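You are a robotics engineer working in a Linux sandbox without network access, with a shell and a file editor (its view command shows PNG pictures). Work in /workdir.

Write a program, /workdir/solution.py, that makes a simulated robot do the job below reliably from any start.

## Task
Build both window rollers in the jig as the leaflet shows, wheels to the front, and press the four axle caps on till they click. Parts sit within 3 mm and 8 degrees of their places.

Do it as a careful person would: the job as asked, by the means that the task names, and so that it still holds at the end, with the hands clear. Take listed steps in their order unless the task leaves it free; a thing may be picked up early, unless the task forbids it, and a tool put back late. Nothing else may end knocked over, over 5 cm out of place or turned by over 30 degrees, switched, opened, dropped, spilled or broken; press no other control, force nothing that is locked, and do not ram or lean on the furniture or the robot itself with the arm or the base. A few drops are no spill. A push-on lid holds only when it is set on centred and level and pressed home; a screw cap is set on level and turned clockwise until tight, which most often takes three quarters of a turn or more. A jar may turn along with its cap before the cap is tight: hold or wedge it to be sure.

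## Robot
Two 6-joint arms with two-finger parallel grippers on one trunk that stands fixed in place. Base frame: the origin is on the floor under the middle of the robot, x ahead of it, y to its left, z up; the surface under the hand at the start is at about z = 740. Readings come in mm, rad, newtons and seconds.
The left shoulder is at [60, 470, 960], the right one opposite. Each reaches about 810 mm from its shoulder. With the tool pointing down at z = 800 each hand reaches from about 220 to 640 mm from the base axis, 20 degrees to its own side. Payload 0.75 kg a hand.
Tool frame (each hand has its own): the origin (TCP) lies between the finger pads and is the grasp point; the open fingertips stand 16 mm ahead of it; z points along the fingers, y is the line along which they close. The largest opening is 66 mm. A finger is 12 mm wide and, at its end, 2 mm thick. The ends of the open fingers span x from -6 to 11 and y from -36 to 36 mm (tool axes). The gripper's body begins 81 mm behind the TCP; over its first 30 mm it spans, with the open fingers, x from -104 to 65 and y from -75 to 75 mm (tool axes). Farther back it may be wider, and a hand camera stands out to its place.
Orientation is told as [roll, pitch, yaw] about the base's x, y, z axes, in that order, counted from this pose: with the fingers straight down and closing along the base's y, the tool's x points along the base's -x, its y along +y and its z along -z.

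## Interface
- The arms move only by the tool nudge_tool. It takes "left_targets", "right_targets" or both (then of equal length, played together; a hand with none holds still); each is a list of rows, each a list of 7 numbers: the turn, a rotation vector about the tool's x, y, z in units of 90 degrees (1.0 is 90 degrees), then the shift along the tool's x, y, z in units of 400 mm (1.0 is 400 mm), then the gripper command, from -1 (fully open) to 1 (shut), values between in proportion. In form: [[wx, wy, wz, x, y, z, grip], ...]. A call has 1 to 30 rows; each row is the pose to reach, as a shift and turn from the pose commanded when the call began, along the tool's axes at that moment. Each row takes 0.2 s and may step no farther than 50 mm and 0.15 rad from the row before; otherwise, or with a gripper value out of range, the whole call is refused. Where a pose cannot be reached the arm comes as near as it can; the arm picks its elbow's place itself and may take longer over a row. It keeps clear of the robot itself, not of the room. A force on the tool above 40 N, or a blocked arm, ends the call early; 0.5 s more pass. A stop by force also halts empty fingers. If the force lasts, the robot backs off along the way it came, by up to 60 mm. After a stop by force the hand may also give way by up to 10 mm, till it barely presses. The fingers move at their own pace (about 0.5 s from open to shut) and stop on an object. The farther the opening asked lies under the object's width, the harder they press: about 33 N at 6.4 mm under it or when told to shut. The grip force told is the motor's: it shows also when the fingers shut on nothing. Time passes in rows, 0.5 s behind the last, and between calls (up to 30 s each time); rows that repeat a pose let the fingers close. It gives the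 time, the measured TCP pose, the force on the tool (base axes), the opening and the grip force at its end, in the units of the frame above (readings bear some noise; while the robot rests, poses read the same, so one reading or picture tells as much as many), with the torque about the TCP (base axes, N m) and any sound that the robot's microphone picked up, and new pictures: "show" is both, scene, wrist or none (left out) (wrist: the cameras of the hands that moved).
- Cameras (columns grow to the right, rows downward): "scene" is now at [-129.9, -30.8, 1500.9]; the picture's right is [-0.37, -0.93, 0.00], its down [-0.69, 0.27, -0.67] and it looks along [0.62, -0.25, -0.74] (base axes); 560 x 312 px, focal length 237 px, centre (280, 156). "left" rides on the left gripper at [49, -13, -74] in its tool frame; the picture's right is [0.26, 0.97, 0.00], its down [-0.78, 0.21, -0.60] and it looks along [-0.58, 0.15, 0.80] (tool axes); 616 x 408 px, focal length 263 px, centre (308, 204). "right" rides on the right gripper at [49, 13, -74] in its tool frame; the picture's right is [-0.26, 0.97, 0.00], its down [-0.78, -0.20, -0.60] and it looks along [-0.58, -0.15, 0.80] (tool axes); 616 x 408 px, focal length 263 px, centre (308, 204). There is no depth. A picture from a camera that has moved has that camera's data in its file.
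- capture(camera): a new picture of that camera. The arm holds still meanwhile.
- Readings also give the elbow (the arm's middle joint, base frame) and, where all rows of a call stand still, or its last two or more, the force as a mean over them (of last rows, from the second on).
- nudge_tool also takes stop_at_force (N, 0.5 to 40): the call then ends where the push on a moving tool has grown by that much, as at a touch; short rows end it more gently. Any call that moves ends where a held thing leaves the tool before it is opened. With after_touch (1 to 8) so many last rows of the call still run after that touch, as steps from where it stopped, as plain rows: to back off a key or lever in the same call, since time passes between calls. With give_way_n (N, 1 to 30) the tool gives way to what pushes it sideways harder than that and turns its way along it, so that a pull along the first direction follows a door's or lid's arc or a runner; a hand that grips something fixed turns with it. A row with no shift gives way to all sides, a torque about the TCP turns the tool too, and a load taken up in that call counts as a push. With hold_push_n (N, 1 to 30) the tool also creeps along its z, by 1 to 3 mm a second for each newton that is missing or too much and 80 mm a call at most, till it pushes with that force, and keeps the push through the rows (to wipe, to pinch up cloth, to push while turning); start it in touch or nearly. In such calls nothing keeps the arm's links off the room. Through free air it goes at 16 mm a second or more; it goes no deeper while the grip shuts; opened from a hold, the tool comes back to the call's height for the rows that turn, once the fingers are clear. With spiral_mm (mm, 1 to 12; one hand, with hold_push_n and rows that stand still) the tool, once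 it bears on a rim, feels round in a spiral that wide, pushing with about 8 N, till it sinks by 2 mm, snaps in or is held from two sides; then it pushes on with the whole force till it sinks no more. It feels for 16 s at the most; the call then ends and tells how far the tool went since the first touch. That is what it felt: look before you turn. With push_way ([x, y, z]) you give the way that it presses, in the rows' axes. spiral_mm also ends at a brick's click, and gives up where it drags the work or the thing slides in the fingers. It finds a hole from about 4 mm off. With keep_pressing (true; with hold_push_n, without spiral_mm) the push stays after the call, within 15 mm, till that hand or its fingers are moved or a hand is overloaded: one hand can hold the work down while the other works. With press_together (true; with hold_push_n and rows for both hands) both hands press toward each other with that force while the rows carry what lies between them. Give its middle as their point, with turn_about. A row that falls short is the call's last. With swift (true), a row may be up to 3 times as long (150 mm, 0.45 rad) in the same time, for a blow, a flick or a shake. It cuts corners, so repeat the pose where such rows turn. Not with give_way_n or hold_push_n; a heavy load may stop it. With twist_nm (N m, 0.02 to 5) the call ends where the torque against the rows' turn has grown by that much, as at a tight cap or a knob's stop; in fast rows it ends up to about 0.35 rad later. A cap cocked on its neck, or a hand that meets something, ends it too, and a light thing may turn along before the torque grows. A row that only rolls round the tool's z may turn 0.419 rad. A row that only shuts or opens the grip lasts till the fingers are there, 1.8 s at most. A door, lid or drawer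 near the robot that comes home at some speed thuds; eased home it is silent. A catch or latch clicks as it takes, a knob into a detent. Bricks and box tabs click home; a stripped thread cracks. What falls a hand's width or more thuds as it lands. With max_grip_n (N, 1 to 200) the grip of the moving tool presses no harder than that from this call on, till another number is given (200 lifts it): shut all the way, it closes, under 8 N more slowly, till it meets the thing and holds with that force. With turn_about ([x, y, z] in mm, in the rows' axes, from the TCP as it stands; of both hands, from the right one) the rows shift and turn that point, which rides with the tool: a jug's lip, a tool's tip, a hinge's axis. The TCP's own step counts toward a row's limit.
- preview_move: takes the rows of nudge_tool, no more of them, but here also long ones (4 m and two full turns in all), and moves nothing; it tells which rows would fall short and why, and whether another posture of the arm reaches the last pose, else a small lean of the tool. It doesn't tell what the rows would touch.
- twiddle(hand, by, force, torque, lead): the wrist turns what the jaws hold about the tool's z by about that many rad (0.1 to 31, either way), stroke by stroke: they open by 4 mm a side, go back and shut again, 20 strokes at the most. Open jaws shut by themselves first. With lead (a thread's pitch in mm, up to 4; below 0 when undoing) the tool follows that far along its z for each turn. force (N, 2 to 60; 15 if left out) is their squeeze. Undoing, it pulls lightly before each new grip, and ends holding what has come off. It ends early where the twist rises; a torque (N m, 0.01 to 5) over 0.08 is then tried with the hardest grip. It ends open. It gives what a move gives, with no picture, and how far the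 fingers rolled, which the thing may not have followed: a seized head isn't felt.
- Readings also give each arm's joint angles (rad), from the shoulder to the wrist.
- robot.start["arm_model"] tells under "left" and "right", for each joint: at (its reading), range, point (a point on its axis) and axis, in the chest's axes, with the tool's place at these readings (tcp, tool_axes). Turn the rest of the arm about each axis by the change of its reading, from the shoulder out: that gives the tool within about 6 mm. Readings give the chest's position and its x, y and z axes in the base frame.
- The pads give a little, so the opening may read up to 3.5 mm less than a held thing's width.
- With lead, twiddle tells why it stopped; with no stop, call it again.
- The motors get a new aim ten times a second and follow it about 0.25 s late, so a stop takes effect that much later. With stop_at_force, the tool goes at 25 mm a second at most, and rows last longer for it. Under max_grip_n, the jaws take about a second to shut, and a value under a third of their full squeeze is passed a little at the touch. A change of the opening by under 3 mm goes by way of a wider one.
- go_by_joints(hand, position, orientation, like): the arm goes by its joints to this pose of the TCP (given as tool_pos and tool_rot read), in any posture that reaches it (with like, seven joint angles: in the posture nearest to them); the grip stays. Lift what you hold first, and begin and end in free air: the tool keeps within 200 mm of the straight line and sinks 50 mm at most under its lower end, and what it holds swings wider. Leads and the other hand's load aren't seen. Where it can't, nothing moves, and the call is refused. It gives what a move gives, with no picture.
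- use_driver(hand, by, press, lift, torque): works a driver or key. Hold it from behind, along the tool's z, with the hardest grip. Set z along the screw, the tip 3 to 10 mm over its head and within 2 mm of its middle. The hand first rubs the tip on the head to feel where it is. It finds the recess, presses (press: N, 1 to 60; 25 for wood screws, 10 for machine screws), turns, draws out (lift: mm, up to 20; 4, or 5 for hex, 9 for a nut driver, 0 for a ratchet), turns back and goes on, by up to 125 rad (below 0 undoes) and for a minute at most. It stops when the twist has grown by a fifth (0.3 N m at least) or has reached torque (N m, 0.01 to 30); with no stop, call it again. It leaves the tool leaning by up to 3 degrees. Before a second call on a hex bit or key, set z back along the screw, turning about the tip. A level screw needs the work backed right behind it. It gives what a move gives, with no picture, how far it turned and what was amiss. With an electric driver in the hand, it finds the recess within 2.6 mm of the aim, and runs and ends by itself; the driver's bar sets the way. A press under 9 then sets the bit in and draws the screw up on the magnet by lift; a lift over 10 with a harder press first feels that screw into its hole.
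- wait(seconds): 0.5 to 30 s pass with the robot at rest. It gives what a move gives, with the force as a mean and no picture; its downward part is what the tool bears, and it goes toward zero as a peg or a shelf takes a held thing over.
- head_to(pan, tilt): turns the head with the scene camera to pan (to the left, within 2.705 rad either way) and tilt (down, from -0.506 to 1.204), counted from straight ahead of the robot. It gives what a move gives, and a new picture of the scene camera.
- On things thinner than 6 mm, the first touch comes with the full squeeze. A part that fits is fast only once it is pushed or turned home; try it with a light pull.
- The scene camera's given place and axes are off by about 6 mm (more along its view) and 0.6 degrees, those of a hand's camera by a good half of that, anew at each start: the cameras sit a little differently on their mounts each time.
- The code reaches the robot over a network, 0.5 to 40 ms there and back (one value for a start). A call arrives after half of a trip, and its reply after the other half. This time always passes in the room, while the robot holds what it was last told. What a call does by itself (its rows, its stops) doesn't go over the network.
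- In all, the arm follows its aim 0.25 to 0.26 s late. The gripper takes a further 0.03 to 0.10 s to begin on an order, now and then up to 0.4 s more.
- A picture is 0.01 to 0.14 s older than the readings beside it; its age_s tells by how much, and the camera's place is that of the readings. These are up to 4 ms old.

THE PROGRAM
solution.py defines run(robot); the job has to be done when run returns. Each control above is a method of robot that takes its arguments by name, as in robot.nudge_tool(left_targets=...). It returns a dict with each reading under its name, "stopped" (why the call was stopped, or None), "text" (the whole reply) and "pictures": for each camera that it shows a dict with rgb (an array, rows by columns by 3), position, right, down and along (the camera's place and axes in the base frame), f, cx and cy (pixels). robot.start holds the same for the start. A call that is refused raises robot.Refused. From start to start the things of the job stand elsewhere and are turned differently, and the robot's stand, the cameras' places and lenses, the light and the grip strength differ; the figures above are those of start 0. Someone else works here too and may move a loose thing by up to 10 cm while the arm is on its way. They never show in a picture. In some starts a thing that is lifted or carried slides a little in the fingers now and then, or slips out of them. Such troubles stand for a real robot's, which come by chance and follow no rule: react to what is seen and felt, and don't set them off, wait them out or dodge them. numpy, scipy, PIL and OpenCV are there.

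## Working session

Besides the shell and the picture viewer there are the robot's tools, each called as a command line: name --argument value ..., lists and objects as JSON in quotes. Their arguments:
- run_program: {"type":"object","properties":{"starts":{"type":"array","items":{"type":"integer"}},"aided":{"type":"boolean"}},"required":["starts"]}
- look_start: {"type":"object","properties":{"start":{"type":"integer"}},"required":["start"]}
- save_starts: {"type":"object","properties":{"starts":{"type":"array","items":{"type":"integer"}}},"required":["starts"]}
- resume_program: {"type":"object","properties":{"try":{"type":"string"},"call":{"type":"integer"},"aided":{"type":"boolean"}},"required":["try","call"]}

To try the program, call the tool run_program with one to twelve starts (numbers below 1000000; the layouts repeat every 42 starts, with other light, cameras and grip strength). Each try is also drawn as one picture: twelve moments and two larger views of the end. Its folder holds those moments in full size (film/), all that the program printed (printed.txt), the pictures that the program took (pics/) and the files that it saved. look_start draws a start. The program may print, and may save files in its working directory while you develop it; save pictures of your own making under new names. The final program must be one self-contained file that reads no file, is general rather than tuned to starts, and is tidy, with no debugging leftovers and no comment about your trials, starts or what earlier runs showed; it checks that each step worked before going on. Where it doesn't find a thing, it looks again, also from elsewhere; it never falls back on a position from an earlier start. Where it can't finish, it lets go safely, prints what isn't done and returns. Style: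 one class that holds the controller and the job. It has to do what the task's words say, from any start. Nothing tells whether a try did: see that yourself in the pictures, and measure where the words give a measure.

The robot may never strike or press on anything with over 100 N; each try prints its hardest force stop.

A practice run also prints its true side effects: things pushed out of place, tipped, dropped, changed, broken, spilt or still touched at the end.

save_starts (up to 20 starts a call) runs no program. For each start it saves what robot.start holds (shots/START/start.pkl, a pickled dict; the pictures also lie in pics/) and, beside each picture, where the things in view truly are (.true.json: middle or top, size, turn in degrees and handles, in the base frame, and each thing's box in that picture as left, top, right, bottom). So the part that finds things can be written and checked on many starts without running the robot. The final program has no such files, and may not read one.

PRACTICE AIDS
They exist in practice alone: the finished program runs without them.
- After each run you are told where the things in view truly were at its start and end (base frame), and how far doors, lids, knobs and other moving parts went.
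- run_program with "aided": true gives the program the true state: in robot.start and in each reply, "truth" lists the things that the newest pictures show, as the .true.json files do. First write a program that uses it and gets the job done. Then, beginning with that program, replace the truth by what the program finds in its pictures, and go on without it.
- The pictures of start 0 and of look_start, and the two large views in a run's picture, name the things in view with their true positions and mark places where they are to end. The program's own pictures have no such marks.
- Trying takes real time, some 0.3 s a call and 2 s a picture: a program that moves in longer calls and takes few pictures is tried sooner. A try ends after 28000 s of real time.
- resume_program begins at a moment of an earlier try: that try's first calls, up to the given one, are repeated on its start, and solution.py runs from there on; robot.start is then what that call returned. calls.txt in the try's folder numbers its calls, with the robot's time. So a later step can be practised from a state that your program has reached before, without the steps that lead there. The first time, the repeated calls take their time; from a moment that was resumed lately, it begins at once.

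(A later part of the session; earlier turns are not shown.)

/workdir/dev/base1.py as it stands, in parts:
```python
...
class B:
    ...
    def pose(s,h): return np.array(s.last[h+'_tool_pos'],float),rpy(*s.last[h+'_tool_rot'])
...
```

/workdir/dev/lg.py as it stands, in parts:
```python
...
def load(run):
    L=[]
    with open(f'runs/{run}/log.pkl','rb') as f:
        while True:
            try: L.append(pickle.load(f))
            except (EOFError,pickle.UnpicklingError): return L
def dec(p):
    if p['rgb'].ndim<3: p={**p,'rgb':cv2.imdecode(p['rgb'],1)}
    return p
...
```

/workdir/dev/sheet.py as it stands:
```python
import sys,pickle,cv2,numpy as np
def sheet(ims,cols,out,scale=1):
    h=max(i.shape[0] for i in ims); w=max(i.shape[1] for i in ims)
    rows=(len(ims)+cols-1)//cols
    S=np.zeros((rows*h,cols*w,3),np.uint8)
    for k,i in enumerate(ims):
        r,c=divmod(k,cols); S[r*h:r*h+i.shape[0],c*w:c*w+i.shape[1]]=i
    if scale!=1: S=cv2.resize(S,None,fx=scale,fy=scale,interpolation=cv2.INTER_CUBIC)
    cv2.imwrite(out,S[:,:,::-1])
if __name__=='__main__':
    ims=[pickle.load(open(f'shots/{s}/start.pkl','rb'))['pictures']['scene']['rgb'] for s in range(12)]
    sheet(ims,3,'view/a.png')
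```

```bash
cd /workdir; cat src/vision.py; cat dev/logw.py dev/lg.py dev/ana.py
```

```text
def apply(pose, points):
    return points @ np.swapaxes(pose[..., :3, :3], -1, -2) + pose[..., None, :3, 3]


def shifted(pose, twist):
    """The pose moved and turned about its own origin, along the axes it is given in."""
    return frame(turn(twist[3:]) @ pose[:3, :3], pose[:3, 3] + twist[:3])


def outline(shape, eye):
    """Edge points, their directions and strand numbers, with the sides of round parts as seen from the eye."""
    points, tangents, strands = [shape.points], [shape.tangents], [shape.strands]
    for x, y, radius, low, high in shape.tubes:
        way = eye[:2] - (x, y)
        spread = np.arccos(min(1.0, radius / max(np.hypot(*way), 1e-6)))
        z = np.linspace(low + 0.5, high - 0.5, max(2, round((high - low) / 3) * 3))
        for angle in np.arctan2(way[1], way[0]) + np.array([spread, -spread]):
            points.append(np.c_[0 * z + x + radius * np.cos(angle), 0 * z + y + radius * np.sin(angle), z])
            tangents.append(np.tile([0.0, 0.0, 1.0], (len(z), 1)))
            strands.append(np.full(len(z), strands[-1][-1] + 1))
    return np.vstack(points), np.vstack(tangents), np.concatenate(strands)


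def covered(shape, eye, points, grow):
    """Which points lie behind the shape, grown by so much, when seen from the eye."""
    rays = points - eye
    rays[np.abs(rays) < 1e-9] = 1e-9
    a, b = (shape.boxes[:, :1] - grow - eye) / rays, (shape.boxes[:, 1:] + grow - eye) / rays
    enter, leave = np.minimum(a, b).max(2), np.maximum(a, b).min(2)
    hidden = ((enter < leave) & (enter < 1) & (leave > 0)).any(0)
    for x, y, radius, low, high in shape.posts:
        way = eye[:2] - (x, y)
        square, middle = (rays[:, :2] ** 2).sum(1), rays[:, :2] @ way
        root = np.sqrt(np.maximum(middle ** 2 - square * (way @ way - (radius + grow) ** 2), 0))
        a, b = (low - grow - eye[2]) / rays[:, 2], (high + grow - eye[2]) / rays[:, 2]
        enter = np.maximum((-middle - root) / square, np.minimum(a, b))
        leave = np.minimum((-middle + root) / square, np.maximum(a, b))
        hidden |= (enter < leave) & (enter < 1) & (leave > 0)
    return hidden


def prepare(picture):
    """A picture with what the matching needs: log colours and a coarse and a fine field of edge directions."""
    log = np.log(picture['rgb'].astype(np.float32) + 20)
    view = SimpleNamespace(rgb=picture['rgb'], f=picture['f'], log=cv2.GaussianBlur(log, (0, 0), 0.5), fields=[],
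                           centre=np.array([picture['cx'], picture['cy']]) - 0.5, size=np.array(log.shape[1::-1]))
    for blur, floor in ((1.4, 0.018), (0.7, 0.035)):
        smooth = cv2.GaussianBlur(log, (0, 0), blur)
        slope = (cv2.Scharr(smooth, -1, 1, 0) + 1j * cv2.Scharr(smooth, -1, 0, 1)) / 32
        view.fields.append((slope ** 2).sum(2) / ((np.abs(slope) ** 2).sum(2) + floor ** 2))
    return view


def project(view, points):
    return view.f * points[..., :2] / np.maximum(points[..., 2:], 1.0) + view.centre


def pixel_slopes(view, points, origin):
    """How the pixels of points (camera axes) move with a shift and a turn about the origin."""
    lens = np.zeros((len(points), 2, 3))
    lens[:, 0, 0] = lens[:, 1, 1] = 1
    lens[:, :, 2] = -points[:, :2] / points[:, 2:]
    lens *= (view.f / points[:, 2])[:, None, None]
    return np.concatenate([lens, np.cross((points - origin)[:, None], lens)], 2)


def lookup(image, pixels):
    column = np.clip(pixels[..., 0] + 0.5, 0, image.shape[1] - 1).astype(int)
    return image[np.clip(pixels[..., 1] + 0.5, 0, image.shape[0] - 1).astype(int), column]


def visible_edges(view, shape, pose, others=(), gap=2.0, masked=True):
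    """The edges that a shape at this pose (camera axes) would show, about gap pixels apart."""
    eye = -pose[:3, :3].T @ pose[:3, 3]
    own, tangents, strands = outline(shape, eye)
    points = apply(pose, own)
    pixels = project(view, points)
    along = project(view, points + 0.1 * tangents @ pose[:3, :3].T) - pixels
    length = np.linalg.norm(along, axis=1) + 1e-9
    keep = np.diff(np.floor(np.cumsum(np.minimum(10 * length / gap, 1))), prepend=0) > 0
    keep &= (points[:, 2] > 20) & (length * points[:, 2] > 0.025 * view.f)
    keep[keep] = ~covered(shape, eye, own[keep], -0.12)
    total = keep.sum()
    if masked:
        keep &= (pixels > 3).all(1) & (pixels < view.size - 4).all(1) & ~lookup(view.mask, pixels)
    for other, place in others:
        back = np.linalg.inv(place)
        keep[keep] = ~covered(other, back[:3, 3], apply(back, points[keep]), -0.12)
    return SimpleNamespace(own=own[keep], points=points[keep], pixels=pixels[keep], strands=strands[keep], total=total,
                           index=np.flatnonzero(keep), normals=along[keep, ::-1] * [-1, 1] / length[keep, None])


def agreement(field, edges, shifts=np.zeros((1, 2))):
    """How well the picture's edges run along the model's, from 0 to 1, at each shift."""
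    wanted = (edges.normals[:, 0] - 1j * edges.normals[:, 1]) ** 2
    return (lookup(field, edges.pixels + shifts[:, None]) @ wanted).real / max(len(wanted), 1)


def nearest_edges(view, edges, reach):
    """For each model point the distance along its normal to an edge in the picture, and that edge's strength."""
    steps = np.arange(-reach - 1, reach + 1.01, 0.25)
    spots = (edges.pixels[:, None] + edges.normals[:, None] * steps[:, None]).astype(np.float32)
    profile = cv2.remap(view.log, spots, None, cv2.INTER_CUBIC, borderMode=cv2.BORDER_REPLICATE)
    slope, steps = profile[:, 4:] - profile[:, :-4], steps[2:-2]
    pooled, count = slope.copy(), np.ones(len(slope))
    same = (np.diff(edges.strands) == 0) & (np.linalg.norm(np.diff(edges.pixels, axis=0), axis=1) < 8)
    pooled[1:] += slope[:-1] * same[:, None, None]
    pooled[:-1] += slope[1:] * same[:, None, None]
    count[1:] += same
    count[:-1] += same
    strength = np.linalg.norm(pooled, axis=2) / count[:, None]
    before, at, after = strength[:, :-2], strength[:, 1:-1], strength[:, 2:]
    peaks = np.where((at >= after) & (at > before), at, 0)
    best = np.arange(len(at)), (np.sqrt(peaks) * np.exp(-(steps[1:-1] / reach) ** 2)).argmax(1)
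    fine = 0.125 * (before - after)[best] / np.minimum((before - 2 * at + after)[best], -1e-6)
    return steps[1:-1][best[1]] + np.clip(fine, -0.25, 0.25), peaks[best]


def refine(view, shape, pose, spread, twist, others=(), masked=True):
    """Draws the shape onto the picture's edges; pose and spread are what was expected (camera axes)."""
    weight = np.linalg.inv(spread)
    for reach in (4, 3, 2, 1.5, 1.5):
        place = shifted(pose, twist)
        edges = visible_edges(view, shape, place, others, masked=masked)
        if len(edges.own) < 12:
            return None
        gaps, strength = nearest_edges(view, edges, reach)
        slopes = np.einsum('ni,nij->nj', edges.normals, pixel_slopes(view, edges.points, place[:3, 3]))
        base = np.clip((strength - 0.015) / 0.1, 0, 1) * 12 / np.sqrt(len(gaps)) / 0.3 ** 2 / 4
        step = np.zeros(6)
        for scale in (0.6, 0.4, 0.3):
            trust = base / (1 + ((gaps - slopes @ step) / (scale * reach)) ** 2)
            gained = slopes.T @ (slopes * trust[:, None])
            step = np.linalg.solve(gained + weight, slopes.T @ (trust * gaps) - weight @ twist)
        twist = twist + step
    edges = visible_edges(view, shape, shifted(pose, twist), others, masked=masked)
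    return SimpleNamespace(twist=twist, pose=shifted(pose, twist), spread=np.linalg.inv(gained + weight), edges=edges,
                           score=agreement(view.fields[1], edges)[0], surprise=np.sqrt(twist @ weight @ twist))


def match(view, shape, pose, spread, others=(), masked=True, tries=2):
    """Searches for a shape wherever the spread of its pose lets it be, and returns the best fit."""
    edges = visible_edges(view, shape, pose, others, 4.0, masked)
    if len(edges.own) < max(8, 0.2 * edges.total):
        return None
    slopes = pixel_slopes(view, edges.points, pose[:3, 3])
    mean = slopes.mean(0)
    cloud = mean @ spread @ mean.T + 0.5 * np.eye(2)
    reach = min(3.2 * np.sqrt(np.linalg.eigvalsh(cloud)[1]), 130)
    shifts = np.mgrid[-reach:reach:2, -reach:reach:2].reshape(2, -1).T
    odds = np.einsum('ni,ij,nj->n', shifts, np.linalg.inv(cloud), shifts)
    shifts, odds = shifts[odds < 11], odds[odds < 11]
    steer = spread @ mean.T @ np.linalg.inv(cloud)
    root = np.linalg.cholesky(spread - steer @ mean @ spread + 1e-12 * np.eye(6))
    bends = np.einsum('ni,nij->nj', edges.normals, slopes - mean) @ root / np.sqrt(len(slopes))
    _, sizes, modes = np.linalg.svd(bends, full_matrices=False)
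    counts = [min(int(2.5 * size / 1.5), most) for size, most in zip(sizes, (6, 2))]
    found = []
    for a in range(-counts[0], counts[0] + 1):
        for b in range(-counts[1], counts[1] + 1):
            amount = np.array([a, b]) * 2.5 / (np.array(counts) + 0.5)
            twist = root @ (amount @ modes[:2])
            trial = visible_edges(view, shape, shifted(pose, twist), others, max(4.0, len(slopes) / 30), masked)
            scores = agreement(view.fields[0], trial, shifts) - 0.004 * (odds + amount @ amount)
            found.append((scores.max(), twist + steer @ shifts[scores.argmax()]))
    found.sort(key=lambda item: -item[0])
    fits = [refine(view, shape, pose, spread, twist, others, masked) for _, twist in found[:tries]]
    return max(filter(None, fits), key=lambda fit: fit.score, default=None)


def finger_corners(width):
    """Corners of two convex pieces of each finger, in tool axes."""
    tip = [(-1.4, 0, 16.2), (8.5, 0, 16.2), (-1.4, 2, 16.2), (8.5, 2, 16.2)]
    waist = [(-16.3, 3.4, -26), (17.3, 3.4, -26), (-16.3, 20, -26), (17.3, 20, -26)]
    root = [(-27, 2.5, -56), (27, 2.5, -56), (-27, 26, -56), (27, 26, -56)]
    pieces = np.array([tip + waist, waist + root]) + [0, width / 2, 0]
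    return np.concatenate([pieces, pieces * [1, -1, 1]])


def finger_mask(view, mount, width):
    mask = np.zeros(view.rgb.shape[:2], np.uint8)
    for piece in finger_corners(width):
        pixels = project(view, apply(np.linalg.inv(mount), piece))
        cv2.fillConvexPoly(mask, cv2.convexHull(np.clip(pixels, -4000, 4000).round().astype(np.int32)), 1)
    return cv2.dilate(mask, np.ones((5, 5))) > 0


import pickle as _pickle, time as _time


class _Logged:
    def __init__(s, robot):
        s._r = robot; s.start = robot.start; s.Refused = robot.Refused
        s._f = open('log.pkl', 'wb'); s._t = _time.time(); s._put('start', {}, robot.start)
    def _put(s, name, k, o):
        o = dict(o)
        if o.get('pictures'):
            o['pictures'] = {c: {**p, 'rgb': cv2.imencode('.png', p['rgb'])[1]} for c, p in o['pictures'].items()}
        o['real'] = _time.time() - s._t; o['cpu'] = _time.process_time()
        _pickle.dump((name, k, o), s._f); s._f.flush()
    def __getattr__(s, name):
        def call(**k):
            o = getattr(s._r, name)(**k); s._put(name, k, o); return o
        return call


_run = run


def run(robot):
    import signal, faulthandler
    limit = globals().get('_LIMIT', 1500)
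    def late(*a): raise SystemError('watchdog')
    try:
        signal.signal(signal.SIGALRM, late); signal.alarm(limit)
    except ValueError: pass
    faulthandler.dump_traceback_later(limit + 30, exit=True, file=open('hang.txt', 'w'))
    _run(_Logged(robot))
    signal.alarm(0); faulthandler.cancel_dump_traceback_later()
import pickle,cv2,numpy as np,glob,os
np.set_printoptions(suppress=True,precision=3,linewidth=170)
def load(run):
    L=[]
    with open(f'runs/{run}/log.pkl','rb') as f:
        while True:
            try: L.append(pickle.load(f))
            except (EOFError,pickle.UnpicklingError): return L
def dec(p):
    if p['rgb'].ndim<3: p={**p,'rgb':cv2.imdecode(p['rgb'],1)}
    return p
def crop(im,x0,y0,x1,y1,k=4,gamma=1):
    c=im[y0:y1,x0:x1]
    if gamma!=1: c=(255*(c/255.)**gamma).astype(np.uint8)
    return cv2.resize(c,None,fx=k,fy=k,interpolation=cv2.INTER_CUBIC)
from sheet import sheet
from lg import *
for f in ('kin','shapes','vision'): exec(open(f'src/{f}.py').read())
KIND={'roller housing':'housing','gold cover plate':'plate','red spacer':'spacer','nylon wheel':'wheel','black axle cap':'cap'}
MOUNT={h:frame(Rotation.from_matrix(np.array([[s*.2559,.9667,0],[-.7757,s*.2053,-.5967],[-.5769,s*.1528,.8024]]).T).as_matrix(),[48.56,-s*12.9,-73.5]) for h,s in(('left',1),('right',-1))}
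JIG={0:(585,-54),1:(485,46),2:(585,-4),4:(485,-54),5:(535,-4),9:(535,-104)}
def truth(L):
    T={}
    for l in L:
        for t in l[2].get('truth',[]):
            if t['name'] in KIND: T[(KIND[t['name']],*t['centre'][:2])]=t['yaw']
    return [(k[0],frame(about(2,np.radians(y)),[k[1],k[2],740])) for k,y in T.items()]
def cross(v): return np.cross(np.eye(3),v)
def draw(view,fits,k=2):
    im=crop(view.rgb,0,0,616,408,k,.8); m=cv2.resize(view.mask.astype(np.uint8),None,fx=k,fy=k,interpolation=0)>0; im[m,2]=np.minimum(im[m,2].astype(int)+50,255)
    for name,f in fits:
        for u in f.edges.pixels: im[tuple(np.clip(((u+.5)*k-.5).round().astype(int)[::-1],0,np.array(im.shape[:2])-1))]=(0,255,0)
        u=(f.edges.pixels.max(0)*k).astype(int); cv2.putText(im,f'{name[:2]} {f.score:.2f}',tuple(u),0,.45,(255,255,255))
    return im
if __name__=='__main__':
  import time
  MM=pickle.load(open('dev/mount.pkl','rb'))[0]; OUT=[]; ims=[]
  for s in JIG:
    L=load(f'009_start{s}'); TH=[('jig',frame(np.eye(3),[*JIG[s],740]))]+truth(L); t0=time.time()
    for h in HANDS:
        m=MM[s,h]; mount=MOUNT[h]@frame(turn(m[3:]),m[:3]); off=np.zeros(6); P=np.diag([.02,.02,.02,.06,.06,.06])**2
        ls=[l for l in L[1:] if h in l[2].get('pictures',{})][5:]
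        for rep in range(2):
          for l in ls:
            o=l[2]; v=prepare(dec(o['pictures'][h])); v.mask=finger_mask(v,mount,66); q=inverse(h,read_pose(o,h))
            x=np.r_[off,np.zeros(6)]; C=np.zeros((12,12)); C[:6,:6]=P; C[6:,6:]=np.diag([3,3,3,.015,.015,.015])**2; fits=[]
            def cam(x):
                T,pp,ax=forward(h,q+x[:6]); return shifted(T,x[6:])@mount,T,pp,ax
            for kind,pose in sorted(TH,key=lambda t:-SHAPES[t[0]].radius):
                K,T,pp,ax=cam(x); p=pose[:3,3]; R=np.kron(np.eye(2),K[:3,:3].T)
                J=-R@np.hstack([np.vstack([np.cross(ax,p-pp).T,ax.T]),np.block([[np.eye(3),-cross(p-T[:3,3])],[np.zeros((3,3)),np.eye(3)]])])
                N=R@np.diag([.4,.4,.1,.001,.001,.006] if kind!='jig' else [1,1,.1,.001,.001,.004])**2@R.T; S=J@C@J.T+N
                rel=np.linalg.inv(K)@pose
                if np.linalg.norm(rel[:3,3])>480: continue
                f=match(v,SHAPES[kind],rel,S)
                if f is None: continue
                fits.append((kind,f))
                if f.score<(.3 if kind=='jig' else .4) or len(f.edges.own)<.4*f.edges.total: 
                    if not any(a.score>.3 for _,a in fits) and rep==0 and P[3,3]>.03**2: break
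                    continue
                G=C@J.T@np.linalg.inv(S); x=x+G@f.twist; C=C-G@(S-f.spread)@G.T; f.used=1
            off=x[:6]; P=C[:6,:6]+1e-6*np.eye(6)
            if rep:
                K,T,pp,ax=cam(x); J=np.hstack([np.vstack([np.cross(ax,T[:3,3]-pp).T,ax.T]),np.eye(6)])
                OUT.append(dict(s=s,h=h,q=q,tool=K@np.linalg.inv(mount),cov=J@C@J.T,K=K,fits=fits,o={k:o[k] for k in o if k not in('pictures','truth')},pic=o['pictures'][h]))
                if l is ls[3] and s in (0,4): ims.append(draw(v,fits,1.3))
        print(s,h,np.degrees(off).round(2),time.time()-t0)
  pickle.dump(OUT,open('dev/cams.pkl','wb')); sheet(ims,2,'view/a.png')
  for k in SHAPES: print(k,np.percentile([f.score for o in OUT for n,f in o['fits'] if n==k],[2,10,25,50,90]))
```

View /workdir/start0/pics/000_scene.png

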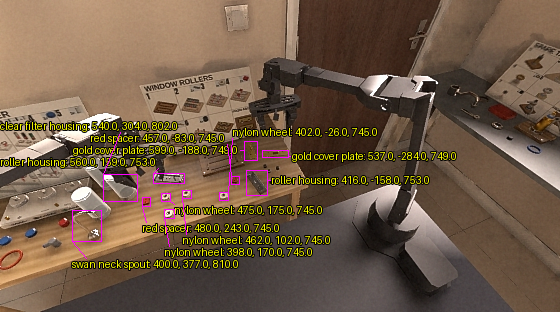

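View /workdir/start0/pics/000_left.png

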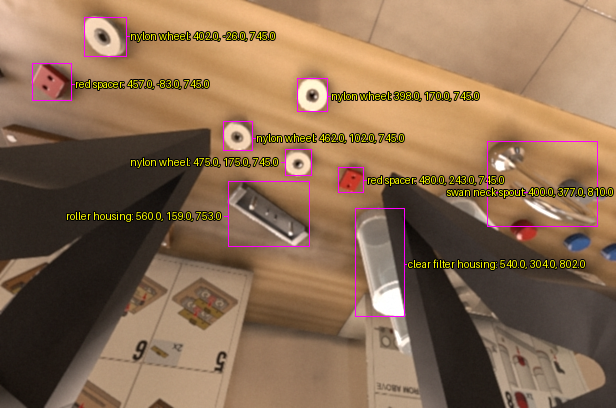

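```bash
cd /workdir; cat dev/collect.py; cat dev/err.py | head -40; cat dev/sheet.py; ls view; python3 - <<'E'
import pickle,numpy as np
A=pickle.load(open('dev/all.pkl','rb'))
for s in (0,1,2,9,12):
    j,t=A[s]; print(s,j)
    for x in t: print('   ',x['name'],x['centre'],x.get('yaw'),x.get('size'))
E
```

```text
class C:
    def __init__(s, robot):
        s.r = robot; s.last = robot.start; s.grip = {h: -1.0 for h in HANDS}; s.cmd = {}
    def call(s, name, **k):
        o = getattr(s.r, name)(**k)
        if 'clock' in o: s.last = o
        return o
    def sync(s, h, q):
        T = forward(h, q)[0]; r = q * SENSE[h]
        s.call('go_by_joints', hand=h, position=T[:3, 3].tolist(), orientation=Rotation.from_matrix(T[:3, :3] @ DOWN).as_euler('xyz').tolist(), like=[*r[:2].tolist(), 0.0, *r[2:].tolist()])
        s.cmd[h] = np.array(q)
    def go(s, h, q, hold=2, **k):
        q0 = s.cmd[h]
        for n in range(1, 200):
            Ts = [forward(h, q0 + (q - q0) * i / n)[0] for i in range(n + 1)]
            if all(np.linalg.norm(a[:3, 3] - b[:3, 3]) < 45 and np.linalg.norm(turn_of(a[:3, :3].T @ b[:3, :3])) < .125 for a, b in zip(Ts, Ts[1:])): break
        i = 0
        while i < n:
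            j = min(n, i + 10); rows = []
            for T in Ts[i + 1:j + 1]:
                D = np.linalg.inv(Ts[i]) @ T
                rows.append([*(turn_of(D[:3, :3]) / (np.pi / 2)).tolist(), *(D[:3, 3] / 400).tolist(), s.grip[h]])
            if j == n: rows += [rows[-1]] * hold
            o = s.call('nudge_tool', **{h + '_targets': rows}, **(k if j == n else {}))
            if o['stopped'] or 'reach' in o['text']: print('!!', o['text'])
            i = j
        s.cmd[h] = np.array(q); o['qcmd'] = q
        qr = np.delete(o[h + '_joint angles'], 2) * SENSE[h]
        print('Q', h, *q.round(4), *np.sign(q - q0).astype(int), *(q - q0).round(3), *(1000 * (qr - q)).round(1), *(1000 * (inverse(h, read_pose(o, h)) - q)).round(1))
    def safe(s, h, a, b, xmax):
        for t in np.linspace(0, 1, 25):
            T = forward(h, a + (b - a) * t)[0]
            P = np.array([[0, 40, 16], [0, -40, 16], [-104, 25, -97], [-104, -25, -97], [65, 0, -70], [0, 75, -81], [0, -75, -81]]) @ T[:3, :3].T + T[:3, 3]
            if P[:, 2].min() < 800 or P[:, 0].max() > xmax + 70: return False
            if ((P[:, 1] > 290) & (P[:, 2] < 900)).any() or ((P[:, 0] < 220) & (P[:, 2] < 880)).any(): return False
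        return True


def run(robot):
    c = C(robot); rng = np.random.default_rng(int(abs(robot.start['left_tool_pos'][1]) * 10))
    park = {h: inverse(h, frame(DOWN, [330, SHOULDER[h][1], 1030])) for h in HANDS}
    for h in HANDS: c.sync(h, park[h])
    for h in HANDS:
        sg = 1 if h == 'right' else -1
        c.go(h, inverse(h, frame(leaning(sg * 1.4, .25), [380, -sg * 200, 1030])))
        c.go(h, inverse(h, frame(leaning(sg * .2, .2), [400, -sg * 130, 1000])), show='wrist')
        for g in (-.3, .1, .55, -1):
            c.grip[h] = g; c.go(h, c.cmd[h], hold=3, show='wrist')
        n = 0
        while n < 16:
            R = leaning(rng.uniform(-np.pi, np.pi), rng.uniform(0, .7))
            p = np.array([rng.uniform(330, 560), rng.uniform(-300, 120) * sg, rng.uniform(820, 960)])
            look = p + R @ [48, 0, -74]; d = R @ [-.58, 0, .8]; hit = look + d * (740 - look[2]) / d[2]
            q = inverse(h, frame(R, p))
            if not (q[2] > .45 and .25 < q[4] < 2 and abs(q[5]) < 2.95 and abs(q[3]) < 2.2 and q[1] < 1.15 and 380 < hit[0] < 580 and abs(hit[1]) < 200): continue
            if not c.safe(h, c.cmd[h], q, 485): continue
            c.go(h, q, show='wrist'); n += 1
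        T = forward(h, c.cmd[h])[0]; up = c.cmd[h].copy(); up[1] -= .4
        c.go(h, up); c.go(h, park[h])
from ana import *
from scipy.optimize import least_squares
O=pickle.load(open('dev/cams.pkl','rb'))
O=[o for o in O if sum(hasattr(f,'used') for _,f in o['fits'])>=3]
def torques(h,q):
    T,pp,ax=forward(h,q); c=[(pp[1]+pp[2])/2,(pp[2]+pp[3])/2,pp[3]+.45*(T[:3,3]-pp[3])]; m=[.8,.75,.85]; t=np.zeros(6)
    for j in (1,2,3,4):
        for k in range({1:0,2:1}.get(j,2),3): t[j]+=np.cross((c[k]-pp[j])/1000,[0,0,-9.81*m[k]])@ax[j]
    return t
for o in O: o['t']=torques(o['h'],o['q'])
keys=sorted({(o['s'],o['h']) for o in O})
def res(x,G,mode,raw=False):
    r=[]
    for o in G:
        d=x[:6].copy()
        if mode>=1: d+=o['t']*np.r_[0,x[12:15],x[14],0]*1e-3
        if mode>=3: d+=x[21:27]*(o['q']-[0,.6,1.2,0,1.2,0])*[1,1,1,1,1,.3]
        T=forward(o['h'],o['q']+d)[0]@frame(turn(x[9:12]),x[6:9])
        if mode>=2: S=SHOULDER[o['h']]; T=frame(turn(x[18:21]),S+x[15:18])@frame(np.eye(3),-S)@T
        e=np.r_[o['tool'][:3,3]-T[:3,3],turn_of(o['tool'][:3,:3]@T[:3,:3].T)]
        r.append(e if raw else np.linalg.solve(np.linalg.cholesky(o['cov']+np.diag([.2]*3+[.001]*3)**2),e))
    if raw: return np.array(r)
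    return np.r_[np.ravel(r),x/np.r_[[.05]*6,[.5]*3,[.003]*3,[10]*3,[3]*3,[.01]*3,[.02]*6]]
for mode in (0,1,2,3):
  print('mode',mode); R=[]
  for k in keys:
    G=[o for o in O if (o['s'],o['h'])==k]; f=least_squares(res,np.zeros(27),args=(G,mode),x_scale='jac',loss='soft_l1',max_nfev=15); r=res(f.x,G,mode,True); R.append(r)
    if mode<3: print(k,len(G),np.degrees(f.x[:6]).round(1),f.x[6:9].round(1),f.x[12:15].round(1),f.x[15:18].round(1),np.degrees(f.x[18:21]).round(1),'rms',(r.std(0)*[1,1,1,57,57,57]).round(1))
  print((np.vstack(R).std(0)*[1,1,1,57,57,57]).round(2))
print('meas',np.median([np.sqrt(np.diag(o['cov'])) for o in O],0)*[1,1,1,57,57,57])
import sys,pickle,cv2,numpy as np
def sheet(ims,cols,out,scale=1):
    h=max(i.shape[0] for i in ims); w=max(i.shape[1] for i in ims)
    rows=(len(ims)+cols-1)//cols
    S=np.zeros((rows*h,cols*w,3),np.uint8)
    for k,i in enumerate(ims):
        r,c=divmod(k,cols); S[r*h:r*h+i.shape[0],c*w:c*w+i.shape[1]]=i
    if scale!=1: S=cv2.resize(S,None,fx=scale,fy=scale,interpolation=cv2.INTER_CUBIC)
    cv2.imwrite(out,S[:,:,::-1])
if __name__=='__main__':
    ims=[pickle.load(open(f'shots/{s}/start.pkl','rb'))['pictures']['scene']['rgb'] for s in range(12)]
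    sheet(ims,3,'view/a.png')
a.png
b.png
0 (585, -54)
    roller housing [560.0, 159.0, 753.0] -117.0 [112.0, 30.0, 26.0]
    red spacer [480.0, 243.0, 745.0] -6.0 [25.0, 21.0, 10.0]
    gold cover plate [599.0, -188.0, 749.0] 179.0 [112.0, 30.0, 18.0]
    nylon wheel [475.0, 175.0, 745.0] 117.0 [30.0, 29.0, 10.0]
    nylon wheel [462.0, 102.0, 745.0] 110.0 [30.0, 29.0, 10.0]
    roller housing [416.0, -158.0, 753.0] -168.0 [112.0, 30.0, 26.0]
    red spacer [457.0, -83.0, 745.0] 147.0 [25.0, 21.0, 10.0]
    gold cover plate [537.0, -284.0, 749.0] 76.0 [112.0, 30.0, 18.0]
    nylon wheel [398.0, 170.0, 745.0] 69.0 [30.0, 29.0, 10.0]
    nylon wheel [402.0, -26.0, 745.0] 38.0 [30.0, 29.0, 10.0]
    black axle cap [451.0, -223.0, 746.0] 100.0 [14.0, 14.0, 12.0]
    black axle cap [453.0, -262.0, 746.0] 66.0 [14.0, 14.0, 12.0]
    black axle cap [482.0, -217.0, 746.0] 78.0 [14.0, 14.0, 12.0]
    black axle cap [398.0, -213.0, 746.0] -55.0 [14.0, 14.0, 12.0]
    clear filter housing [540.0, 304.0, 802.0] 90.0 [57.0, 57.0, 125.0]
    swan neck spout [400.0, 377.0, 810.0] -90.0 [75.0, 30.0, 140.0]
1 (485, 46)
    roller housing [485.0, 194.0, 753.0] 96.0 [112.0, 30.0, 26.0]
    red spacer [673.0, 309.0, 745.0] 75.0 [25.0, 21.0, 10.0]
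    gold cover plate [526.0, -192.0, 749.0] 65.0 [112.0, 30.0, 18.0]
    nylon wheel [423.0, 334.0, 745.0] 101.0 [30.0, 29.0, 10.0]
    nylon wheel [346.0, 134.0, 745.0] 86.0 [30.0, 29.0, 10.0]
    roller housing [341.0, 23.0, 753.0] -80.0 [112.0, 30.0, 26.0]
    red spacer [262.0, 306.0, 745.0] 109.0 [25.0, 21.0, 10.0]
    gold cover plate [435.0, -97.0, 749.0] 91.0 [112.0, 30.0, 18.0]
    nylon wheel [428.0, 232.0, 745.0] 84.0 [30.0, 29.0, 10.0]
    nylon wheel [346.0, 204.0, 745.0] 126.0 [30.0, 29.0, 10.0]
    black axle cap [282.0, -39.0, 746.0] -122.0 [14.0, 14.0, 12.0]
    black axle cap [301.0, -73.0, 746.0] 75.0 [14.0, 14.0, 12.0]
    black axle cap [379.0, -217.0, 746.0] 82.0 [14.0, 14.0, 12.0]
    black axle cap [317.0, -155.0, 746.0] 89.0 [14.0, 14.0, 12.0]
    clear filter housing [440.0, 405.0, 802.0] 90.0 [57.0, 57.0, 125.0]
    clear filter housing [388.0, 490.0, 802.0] 90.0 [57.0, 57.0, 125.0]
2 (585, -4)
    roller housing [438.0, 23.0, 753.0] 161.0 [112.0, 30.0, 26.0]
    red spacer [382.0, -111.0, 745.0] -147.0 [25.0, 21.0, 10.0]
    gold cover plate [422.0, -50.0, 749.0] 169.0 [112.0, 30.0, 18.0]
    nylon wheel [538.0, 257.0, 745.0] 71.0 [30.0, 29.0, 10.0]
    nylon wheel [474.0, 122.0, 745.0] -147.0 [30.0, 29.0, 10.0]
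    roller housing [570.0, 167.0, 753.0] -118.0 [112.0, 30.0, 26.0]
    red spacer [420.0, 116.0, 745.0] 59.0 [25.0, 21.0, 10.0]
    gold cover plate [601.0, -183.0, 749.0] -147.0 [112.0, 30.0, 18.0]
    nylon wheel [485.0, 184.0, 745.0] 91.0 [30.0, 29.0, 10.0]
    nylon wheel [417.0, 208.0, 745.0] 20.0 [30.0, 29.0, 10.0]
    black axle cap [522.0, -168.0, 746.0] -6.0 [14.0, 14.0, 12.0]
    black axle cap [448.0, -121.0, 746.0] 156.0 [14.0, 14.0, 12.0]
    black axle cap [466.0, -168.0, 746.0] 122.0 [14.0, 14.0, 12.0]
    black axle cap [385.0, -191.0, 746.0] 66.0 [14.0, 14.0, 12.0]
    clear filter housing [540.0, 354.0, 802.0] 90.0 [57.0, 57.0, 125.0]
    swan neck spout [400.0, 427.0, 810.0] -90.0 [75.0, 30.0, 140.0]
9 (535, -104)
    roller housing [527.0, 135.0, 753.0] 28.0 [112.0, 30.0, 26.0]
    red spacer [461.0, -203.0, 745.0] 75.0 [25.0, 21.0, 10.0]
    gold cover plate [525.0, -353.0, 749.0] -168.0 [112.0, 30.0, 18.0]
    nylon wheel [439.0, 152.0, 745.0] 89.0 [30.0, 29.0, 10.0]
    nylon wheel [427.0, 98.0, 745.0] 85.0 [30.0, 29.0, 10.0]
    roller housing [386.0, 9.0, 753.0] 176.0 [112.0, 30.0, 26.0]
    red spacer [325.0, -317.0, 745.0] -111.0 [25.0, 21.0, 10.0]
    gold cover plate [365.0, -166.0, 749.0] 109.0 [112.0, 30.0, 18.0]
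    nylon wheel [424.0, 204.0, 745.0] -110.0 [30.0, 29.0, 10.0]
    nylon wheel [504.0, 23.0, 745.0] 74.0 [30.0, 29.0, 10.0]
    black axle cap [442.0, -263.0, 746.0] 118.0 [14.0, 14.0, 12.0]
    black axle cap [545.0, -277.0, 746.0] -161.0 [14.0, 14.0, 12.0]
    black axle cap [486.0, -252.0, 746.0] 72.0 [14.0, 14.0, 12.0]
    black axle cap [346.0, -373.0, 746.0] 77.0 [14.0, 14.0, 12.0]
    clear filter housing [490.0, 255.0, 802.0] 90.0 [57.0, 57.0, 125.0]
    swan neck spout [350.0, 327.0, 810.0] -90.0 [75.0, 30.0, 140.0]
12 (585, 46)
    roller housing [640.0, 311.0, 753.0] 16.0 [112.0, 30.0, 26.0]
    red spacer [543.0, -192.0, 745.0] 51.0 [25.0, 21.0, 10.0]
    gold cover plate [605.0, -152.0, 749.0] 77.0 [112.0, 30.0, 18.0]
    nylon wheel [504.0, 281.0, 745.0] 96.0 [30.0, 29.0, 10.0]
    nylon wheel [428.0, 105.0, 745.0] -136.0 [30.0, 29.0, 10.0]
    roller housing [426.0, 366.0, 753.0] 51.0 [112.0, 30.0, 26.0]
    red spacer [555.0, 171.0, 745.0] -90.0 [25.0, 21.0, 10.0]
    gold cover plate [431.0, -16.0, 749.0] 86.0 [112.0, 30.0, 18.0]
    nylon wheel [491.0, 189.0, 745.0] 52.0 [30.0, 29.0, 10.0]
    nylon wheel [405.0, 205.0, 745.0] 111.0 [30.0, 29.0, 10.0]
    black axle cap [485.0, -133.0, 746.0] 66.0 [14.0, 14.0, 12.0]
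    black axle cap [474.0, -84.0, 746.0] 118.0 [14.0, 14.0, 12.0]
    black axle cap [398.0, -163.0, 746.0] 65.0 [14.0, 14.0, 12.0]
    clear filter housing [540.0, 404.0, 802.0] 90.0 [57.0, 57.0, 125.0]
    swan neck spout [400.0, 477.0, 810.0] -90.0 [75.0, 30.0, 140.0]
    clear filter housing [488.0, 489.0, 802.0] 90.0 [57.0, 57.0, 125.0]
```

```bash
cd /workdir; ls runs/005_start0 runs/007_start0 runs/008_start0 runs/006_start6 runs/002_start1 | head -60; ls runs/008_start0/pics | head -40; cat dev/col.py | head -40
```

```text
runs/002_start1:
pics

runs/005_start0:
calls.txt
film
film.png
log.pkl
pics
printed.txt
solution.py

runs/006_start6:
calls.txt
film
film.png
log.pkl
pics
printed.txt
solution.py

runs/007_start0:
calls.txt
film
film.png
log.pkl
pics
printed.txt
solution.py

runs/008_start0:
calls.txt
film
film.png
log.pkl
pics
printed.txt
solution.py
000_left.json
000_left.png
000_right.json
000_right.png
000_scene.json
000_scene.png
007_left.json
007_left.png
009_left.json
009_left.png
012_left.json
012_left.png
017_left.json
017_left.png
018_left.json
018_left.png
021_left.json
021_left.png
from ana import *
O=pickle.load(open('dev/cams.pkl','rb'))
PR=dict(wheel=[(11*np.cos(a),11*np.sin(a),9.3) for a in np.arange(8)*.785],cap=[(3*np.cos(a),3*np.sin(a),12) for a in np.arange(4)*1.57],spacer=[(x,y,9.8) for x in(-8,0,8) for y in(-6,6)],
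 plate=[(x,y,2.3) for x in(-48,-40,-22,22,40,48) for y in(-10,0,10)],housing=[(x,y,4.1) for x in(-42,-20,20,42) for y in(-8,0)]+[(x,y,14.6) for x in(-52,52) for y in(-8,0,8)],jig=[(x,y,16.5) for x in(-34,0,34) for y in(-40,0,40)])
S={k:[] for k in PR}; S['wood']=[]; ims=[]
for n,o in enumerate(O):
    rgb=dec(o['pic'])['rgb']; v=prepare(dec(o['pic'])); v.mask=finger_mask(v,np.linalg.inv(o['tool'])@o['K'],66)
    lg=cv2.GaussianBlur(np.log(rgb.astype(np.float32)+8),(0,0),.8); F=np.dstack([lg.mean(2),lg[...,0]-lg[...,1],lg[...,1]-lg[...,2]])
    jx,jy=JIG[o['s']]; g=np.mgrid[-220:80:6,-270:300:6].reshape(2,-1).T; g=g[(np.abs(g)>[70,90]).any(1)]; P=apply(np.linalg.inv(o['K']),np.c_[g+[jx,jy],np.full(len(g),740)]); u=project(v,P); ok=(P[:,2]>20)&(u>0).all(1)&(u<v.size-1).all(1)&~lookup(v.mask,u)
    W=lookup(F,u[ok]); w0=np.median(W,0); S['wood']+=list((W-w0)[::20])
    if n%16==0: print(o['s'],o['h'],w0)
    for k,f in o['fits']:
        if hasattr(f,'used'):
            u=project(v,apply(f.pose,np.array(PR[k]))); ok=(u>0).all(1)&(u<v.size-1).all(1)&~lookup(v.mask,u)
            if ok.mean()>.7: S[k].append(np.median(lookup(F,u[ok]),0)-w0)
for k in S: print(k,len(S[k])); print(np.percentile(S[k],[1,5,25,50,75,95,99],axis=0).T.round(2))
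```

```bash
cd /workdir; python3 - <<'E'
import sys; sys.path.insert(0,'dev')
import cv2,glob
from sheet import sheet
fs=sorted(glob.glob('runs/007_start0/pics/*_left.png')+glob.glob('runs/007_start0/pics/*_right.png'))+sorted(glob.glob('runs/008_start0/pics/*_left.png'))
print(fs)
ims=[cv2.imread(f)[:,:,::-1] for f in fs]
sheet(ims[2:14],3,'view/a.png',0.8)
E
```

```text
['runs/007_start0/pics/000_left.png', 'runs/007_start0/pics/000_right.png', 'runs/007_start0/pics/088_left.png', 'runs/007_start0/pics/088_right.png', 'runs/007_start0/pics/089_left.png', 'runs/007_start0/pics/089_right.png', 'runs/007_start0/pics/090_left.png', 'runs/007_start0/pics/090_right.png', 'runs/007_start0/pics/092_left.png', 'runs/007_start0/pics/092_right.png', 'runs/007_start0/pics/093_left.png', 'runs/007_start0/pics/093_right.png', 'runs/007_start0/pics/094_left.png', 'runs/007_start0/pics/094_right.png', 'runs/007_start0/pics/095_left.png', 'runs/007_start0/pics/095_right.png', 'runs/008_start0/pics/000_left.png', 'runs/008_start0/pics/007_left.png', 'runs/008_start0/pics/009_left.png', 'runs/008_start0/pics/012_left.png', 'runs/008_start0/pics/017_left.png', 'runs/008_start0/pics/018_left.png', 'runs/008_start0/pics/021_left.png']
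```

View /workdir/view/a.png

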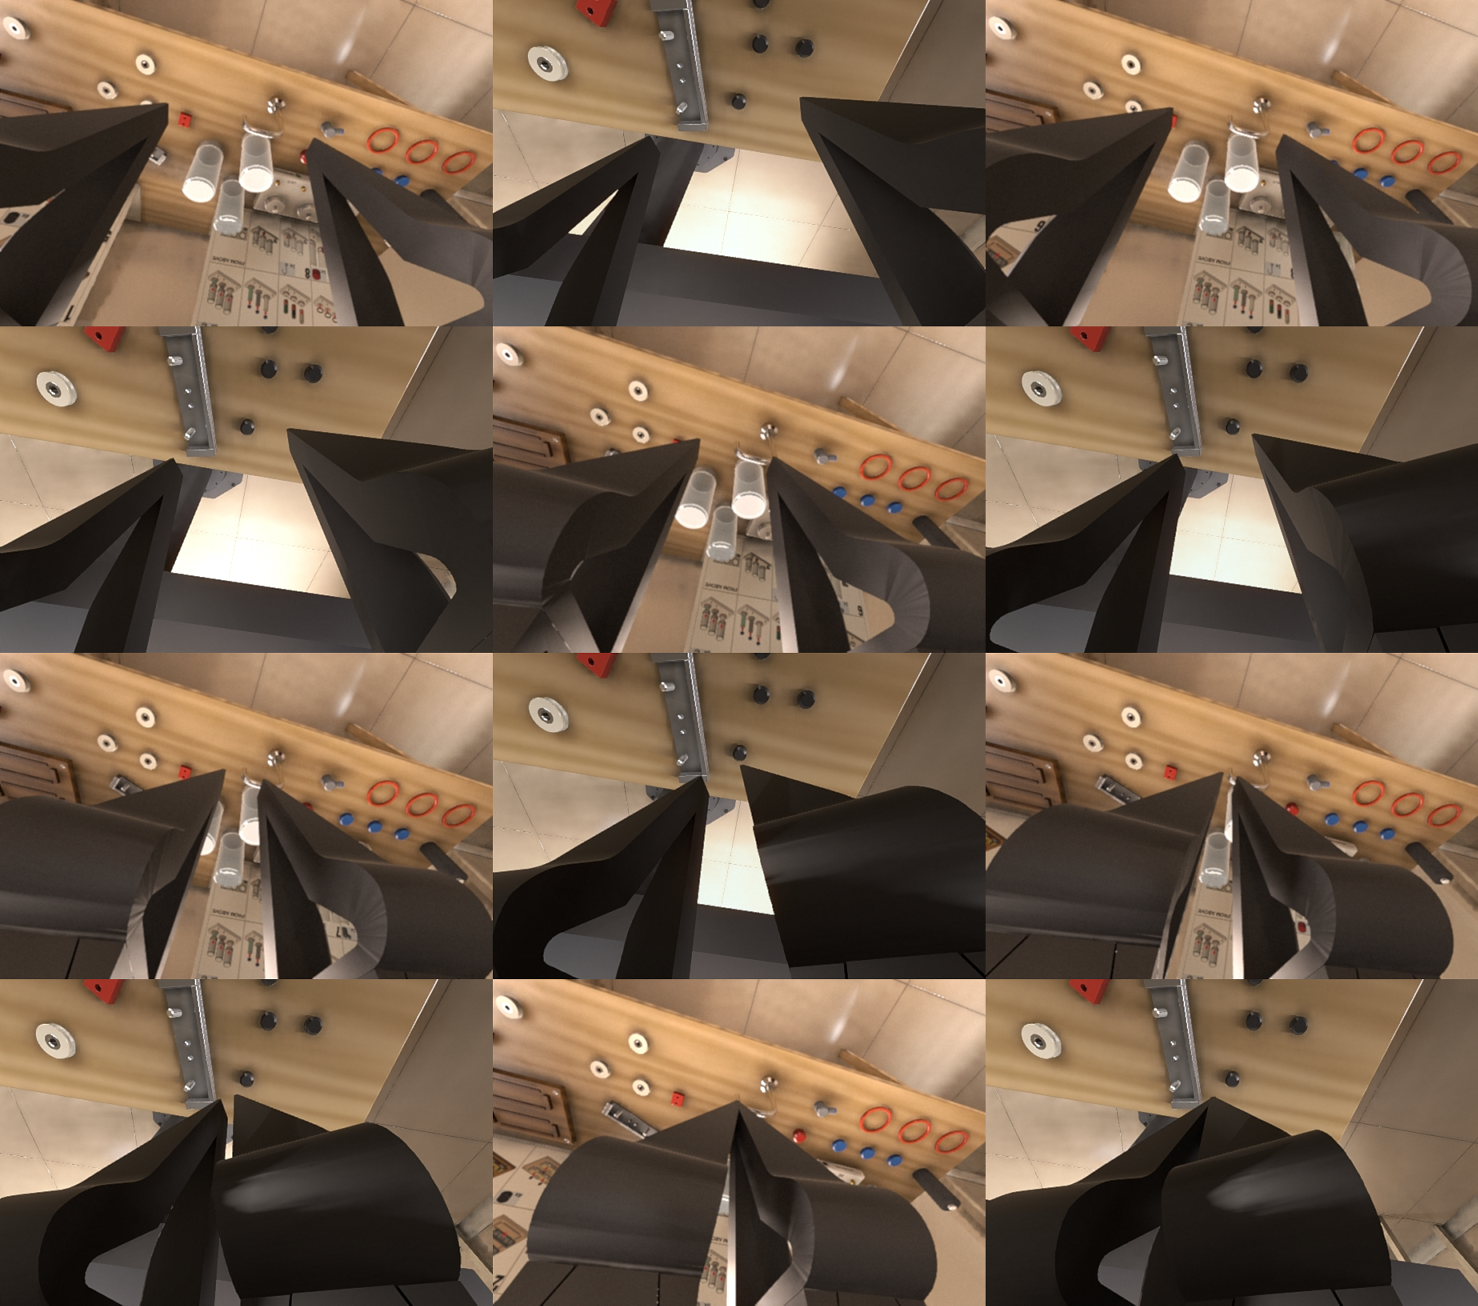

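```bash
cd /workdir; cat > dev/t10.py <<'E'
from ana import *
O=pickle.load(open('dev/cams.pkl','rb'))
ims=[]
for kind in ('jig','housing','plate','spacer','wheel','cap'):
    c=[(np.linalg.norm(f.pose[:3,3]),n,i) for n,o in enumerate(O) for i,(k,f) in enumerate(o['fits']) if k==kind and hasattr(f,'used') and len(f.edges.own)>.85*f.edges.total]
    c.sort()
    for d,n,i in c[:3]:
        f=O[n]['fits'][i][1]; rgb=dec(O[n]['pic'])['rgb']; u=f.edges.pixels; m=(u.min(0)+u.max(0))/2; r=int((u.max(0)-u.min(0)).max()/2+8)
        im=cv2.getRectSubPix(rgb,(2*r,2*r),tuple(m.tolist())); im=(255*(im/255.)**.7).astype(np.uint8)
        ims.append(cv2.resize(im,(400,400) if kind in('jig','housing','plate') else (400,400),interpolation=cv2.INTER_CUBIC))
sheet(ims[:9],3,'view/a.png'); sheet(ims[9:],5,'view/b.png',.55)
E
timeout 100 python3 dev/t10.py
```

```text
(no output)
```

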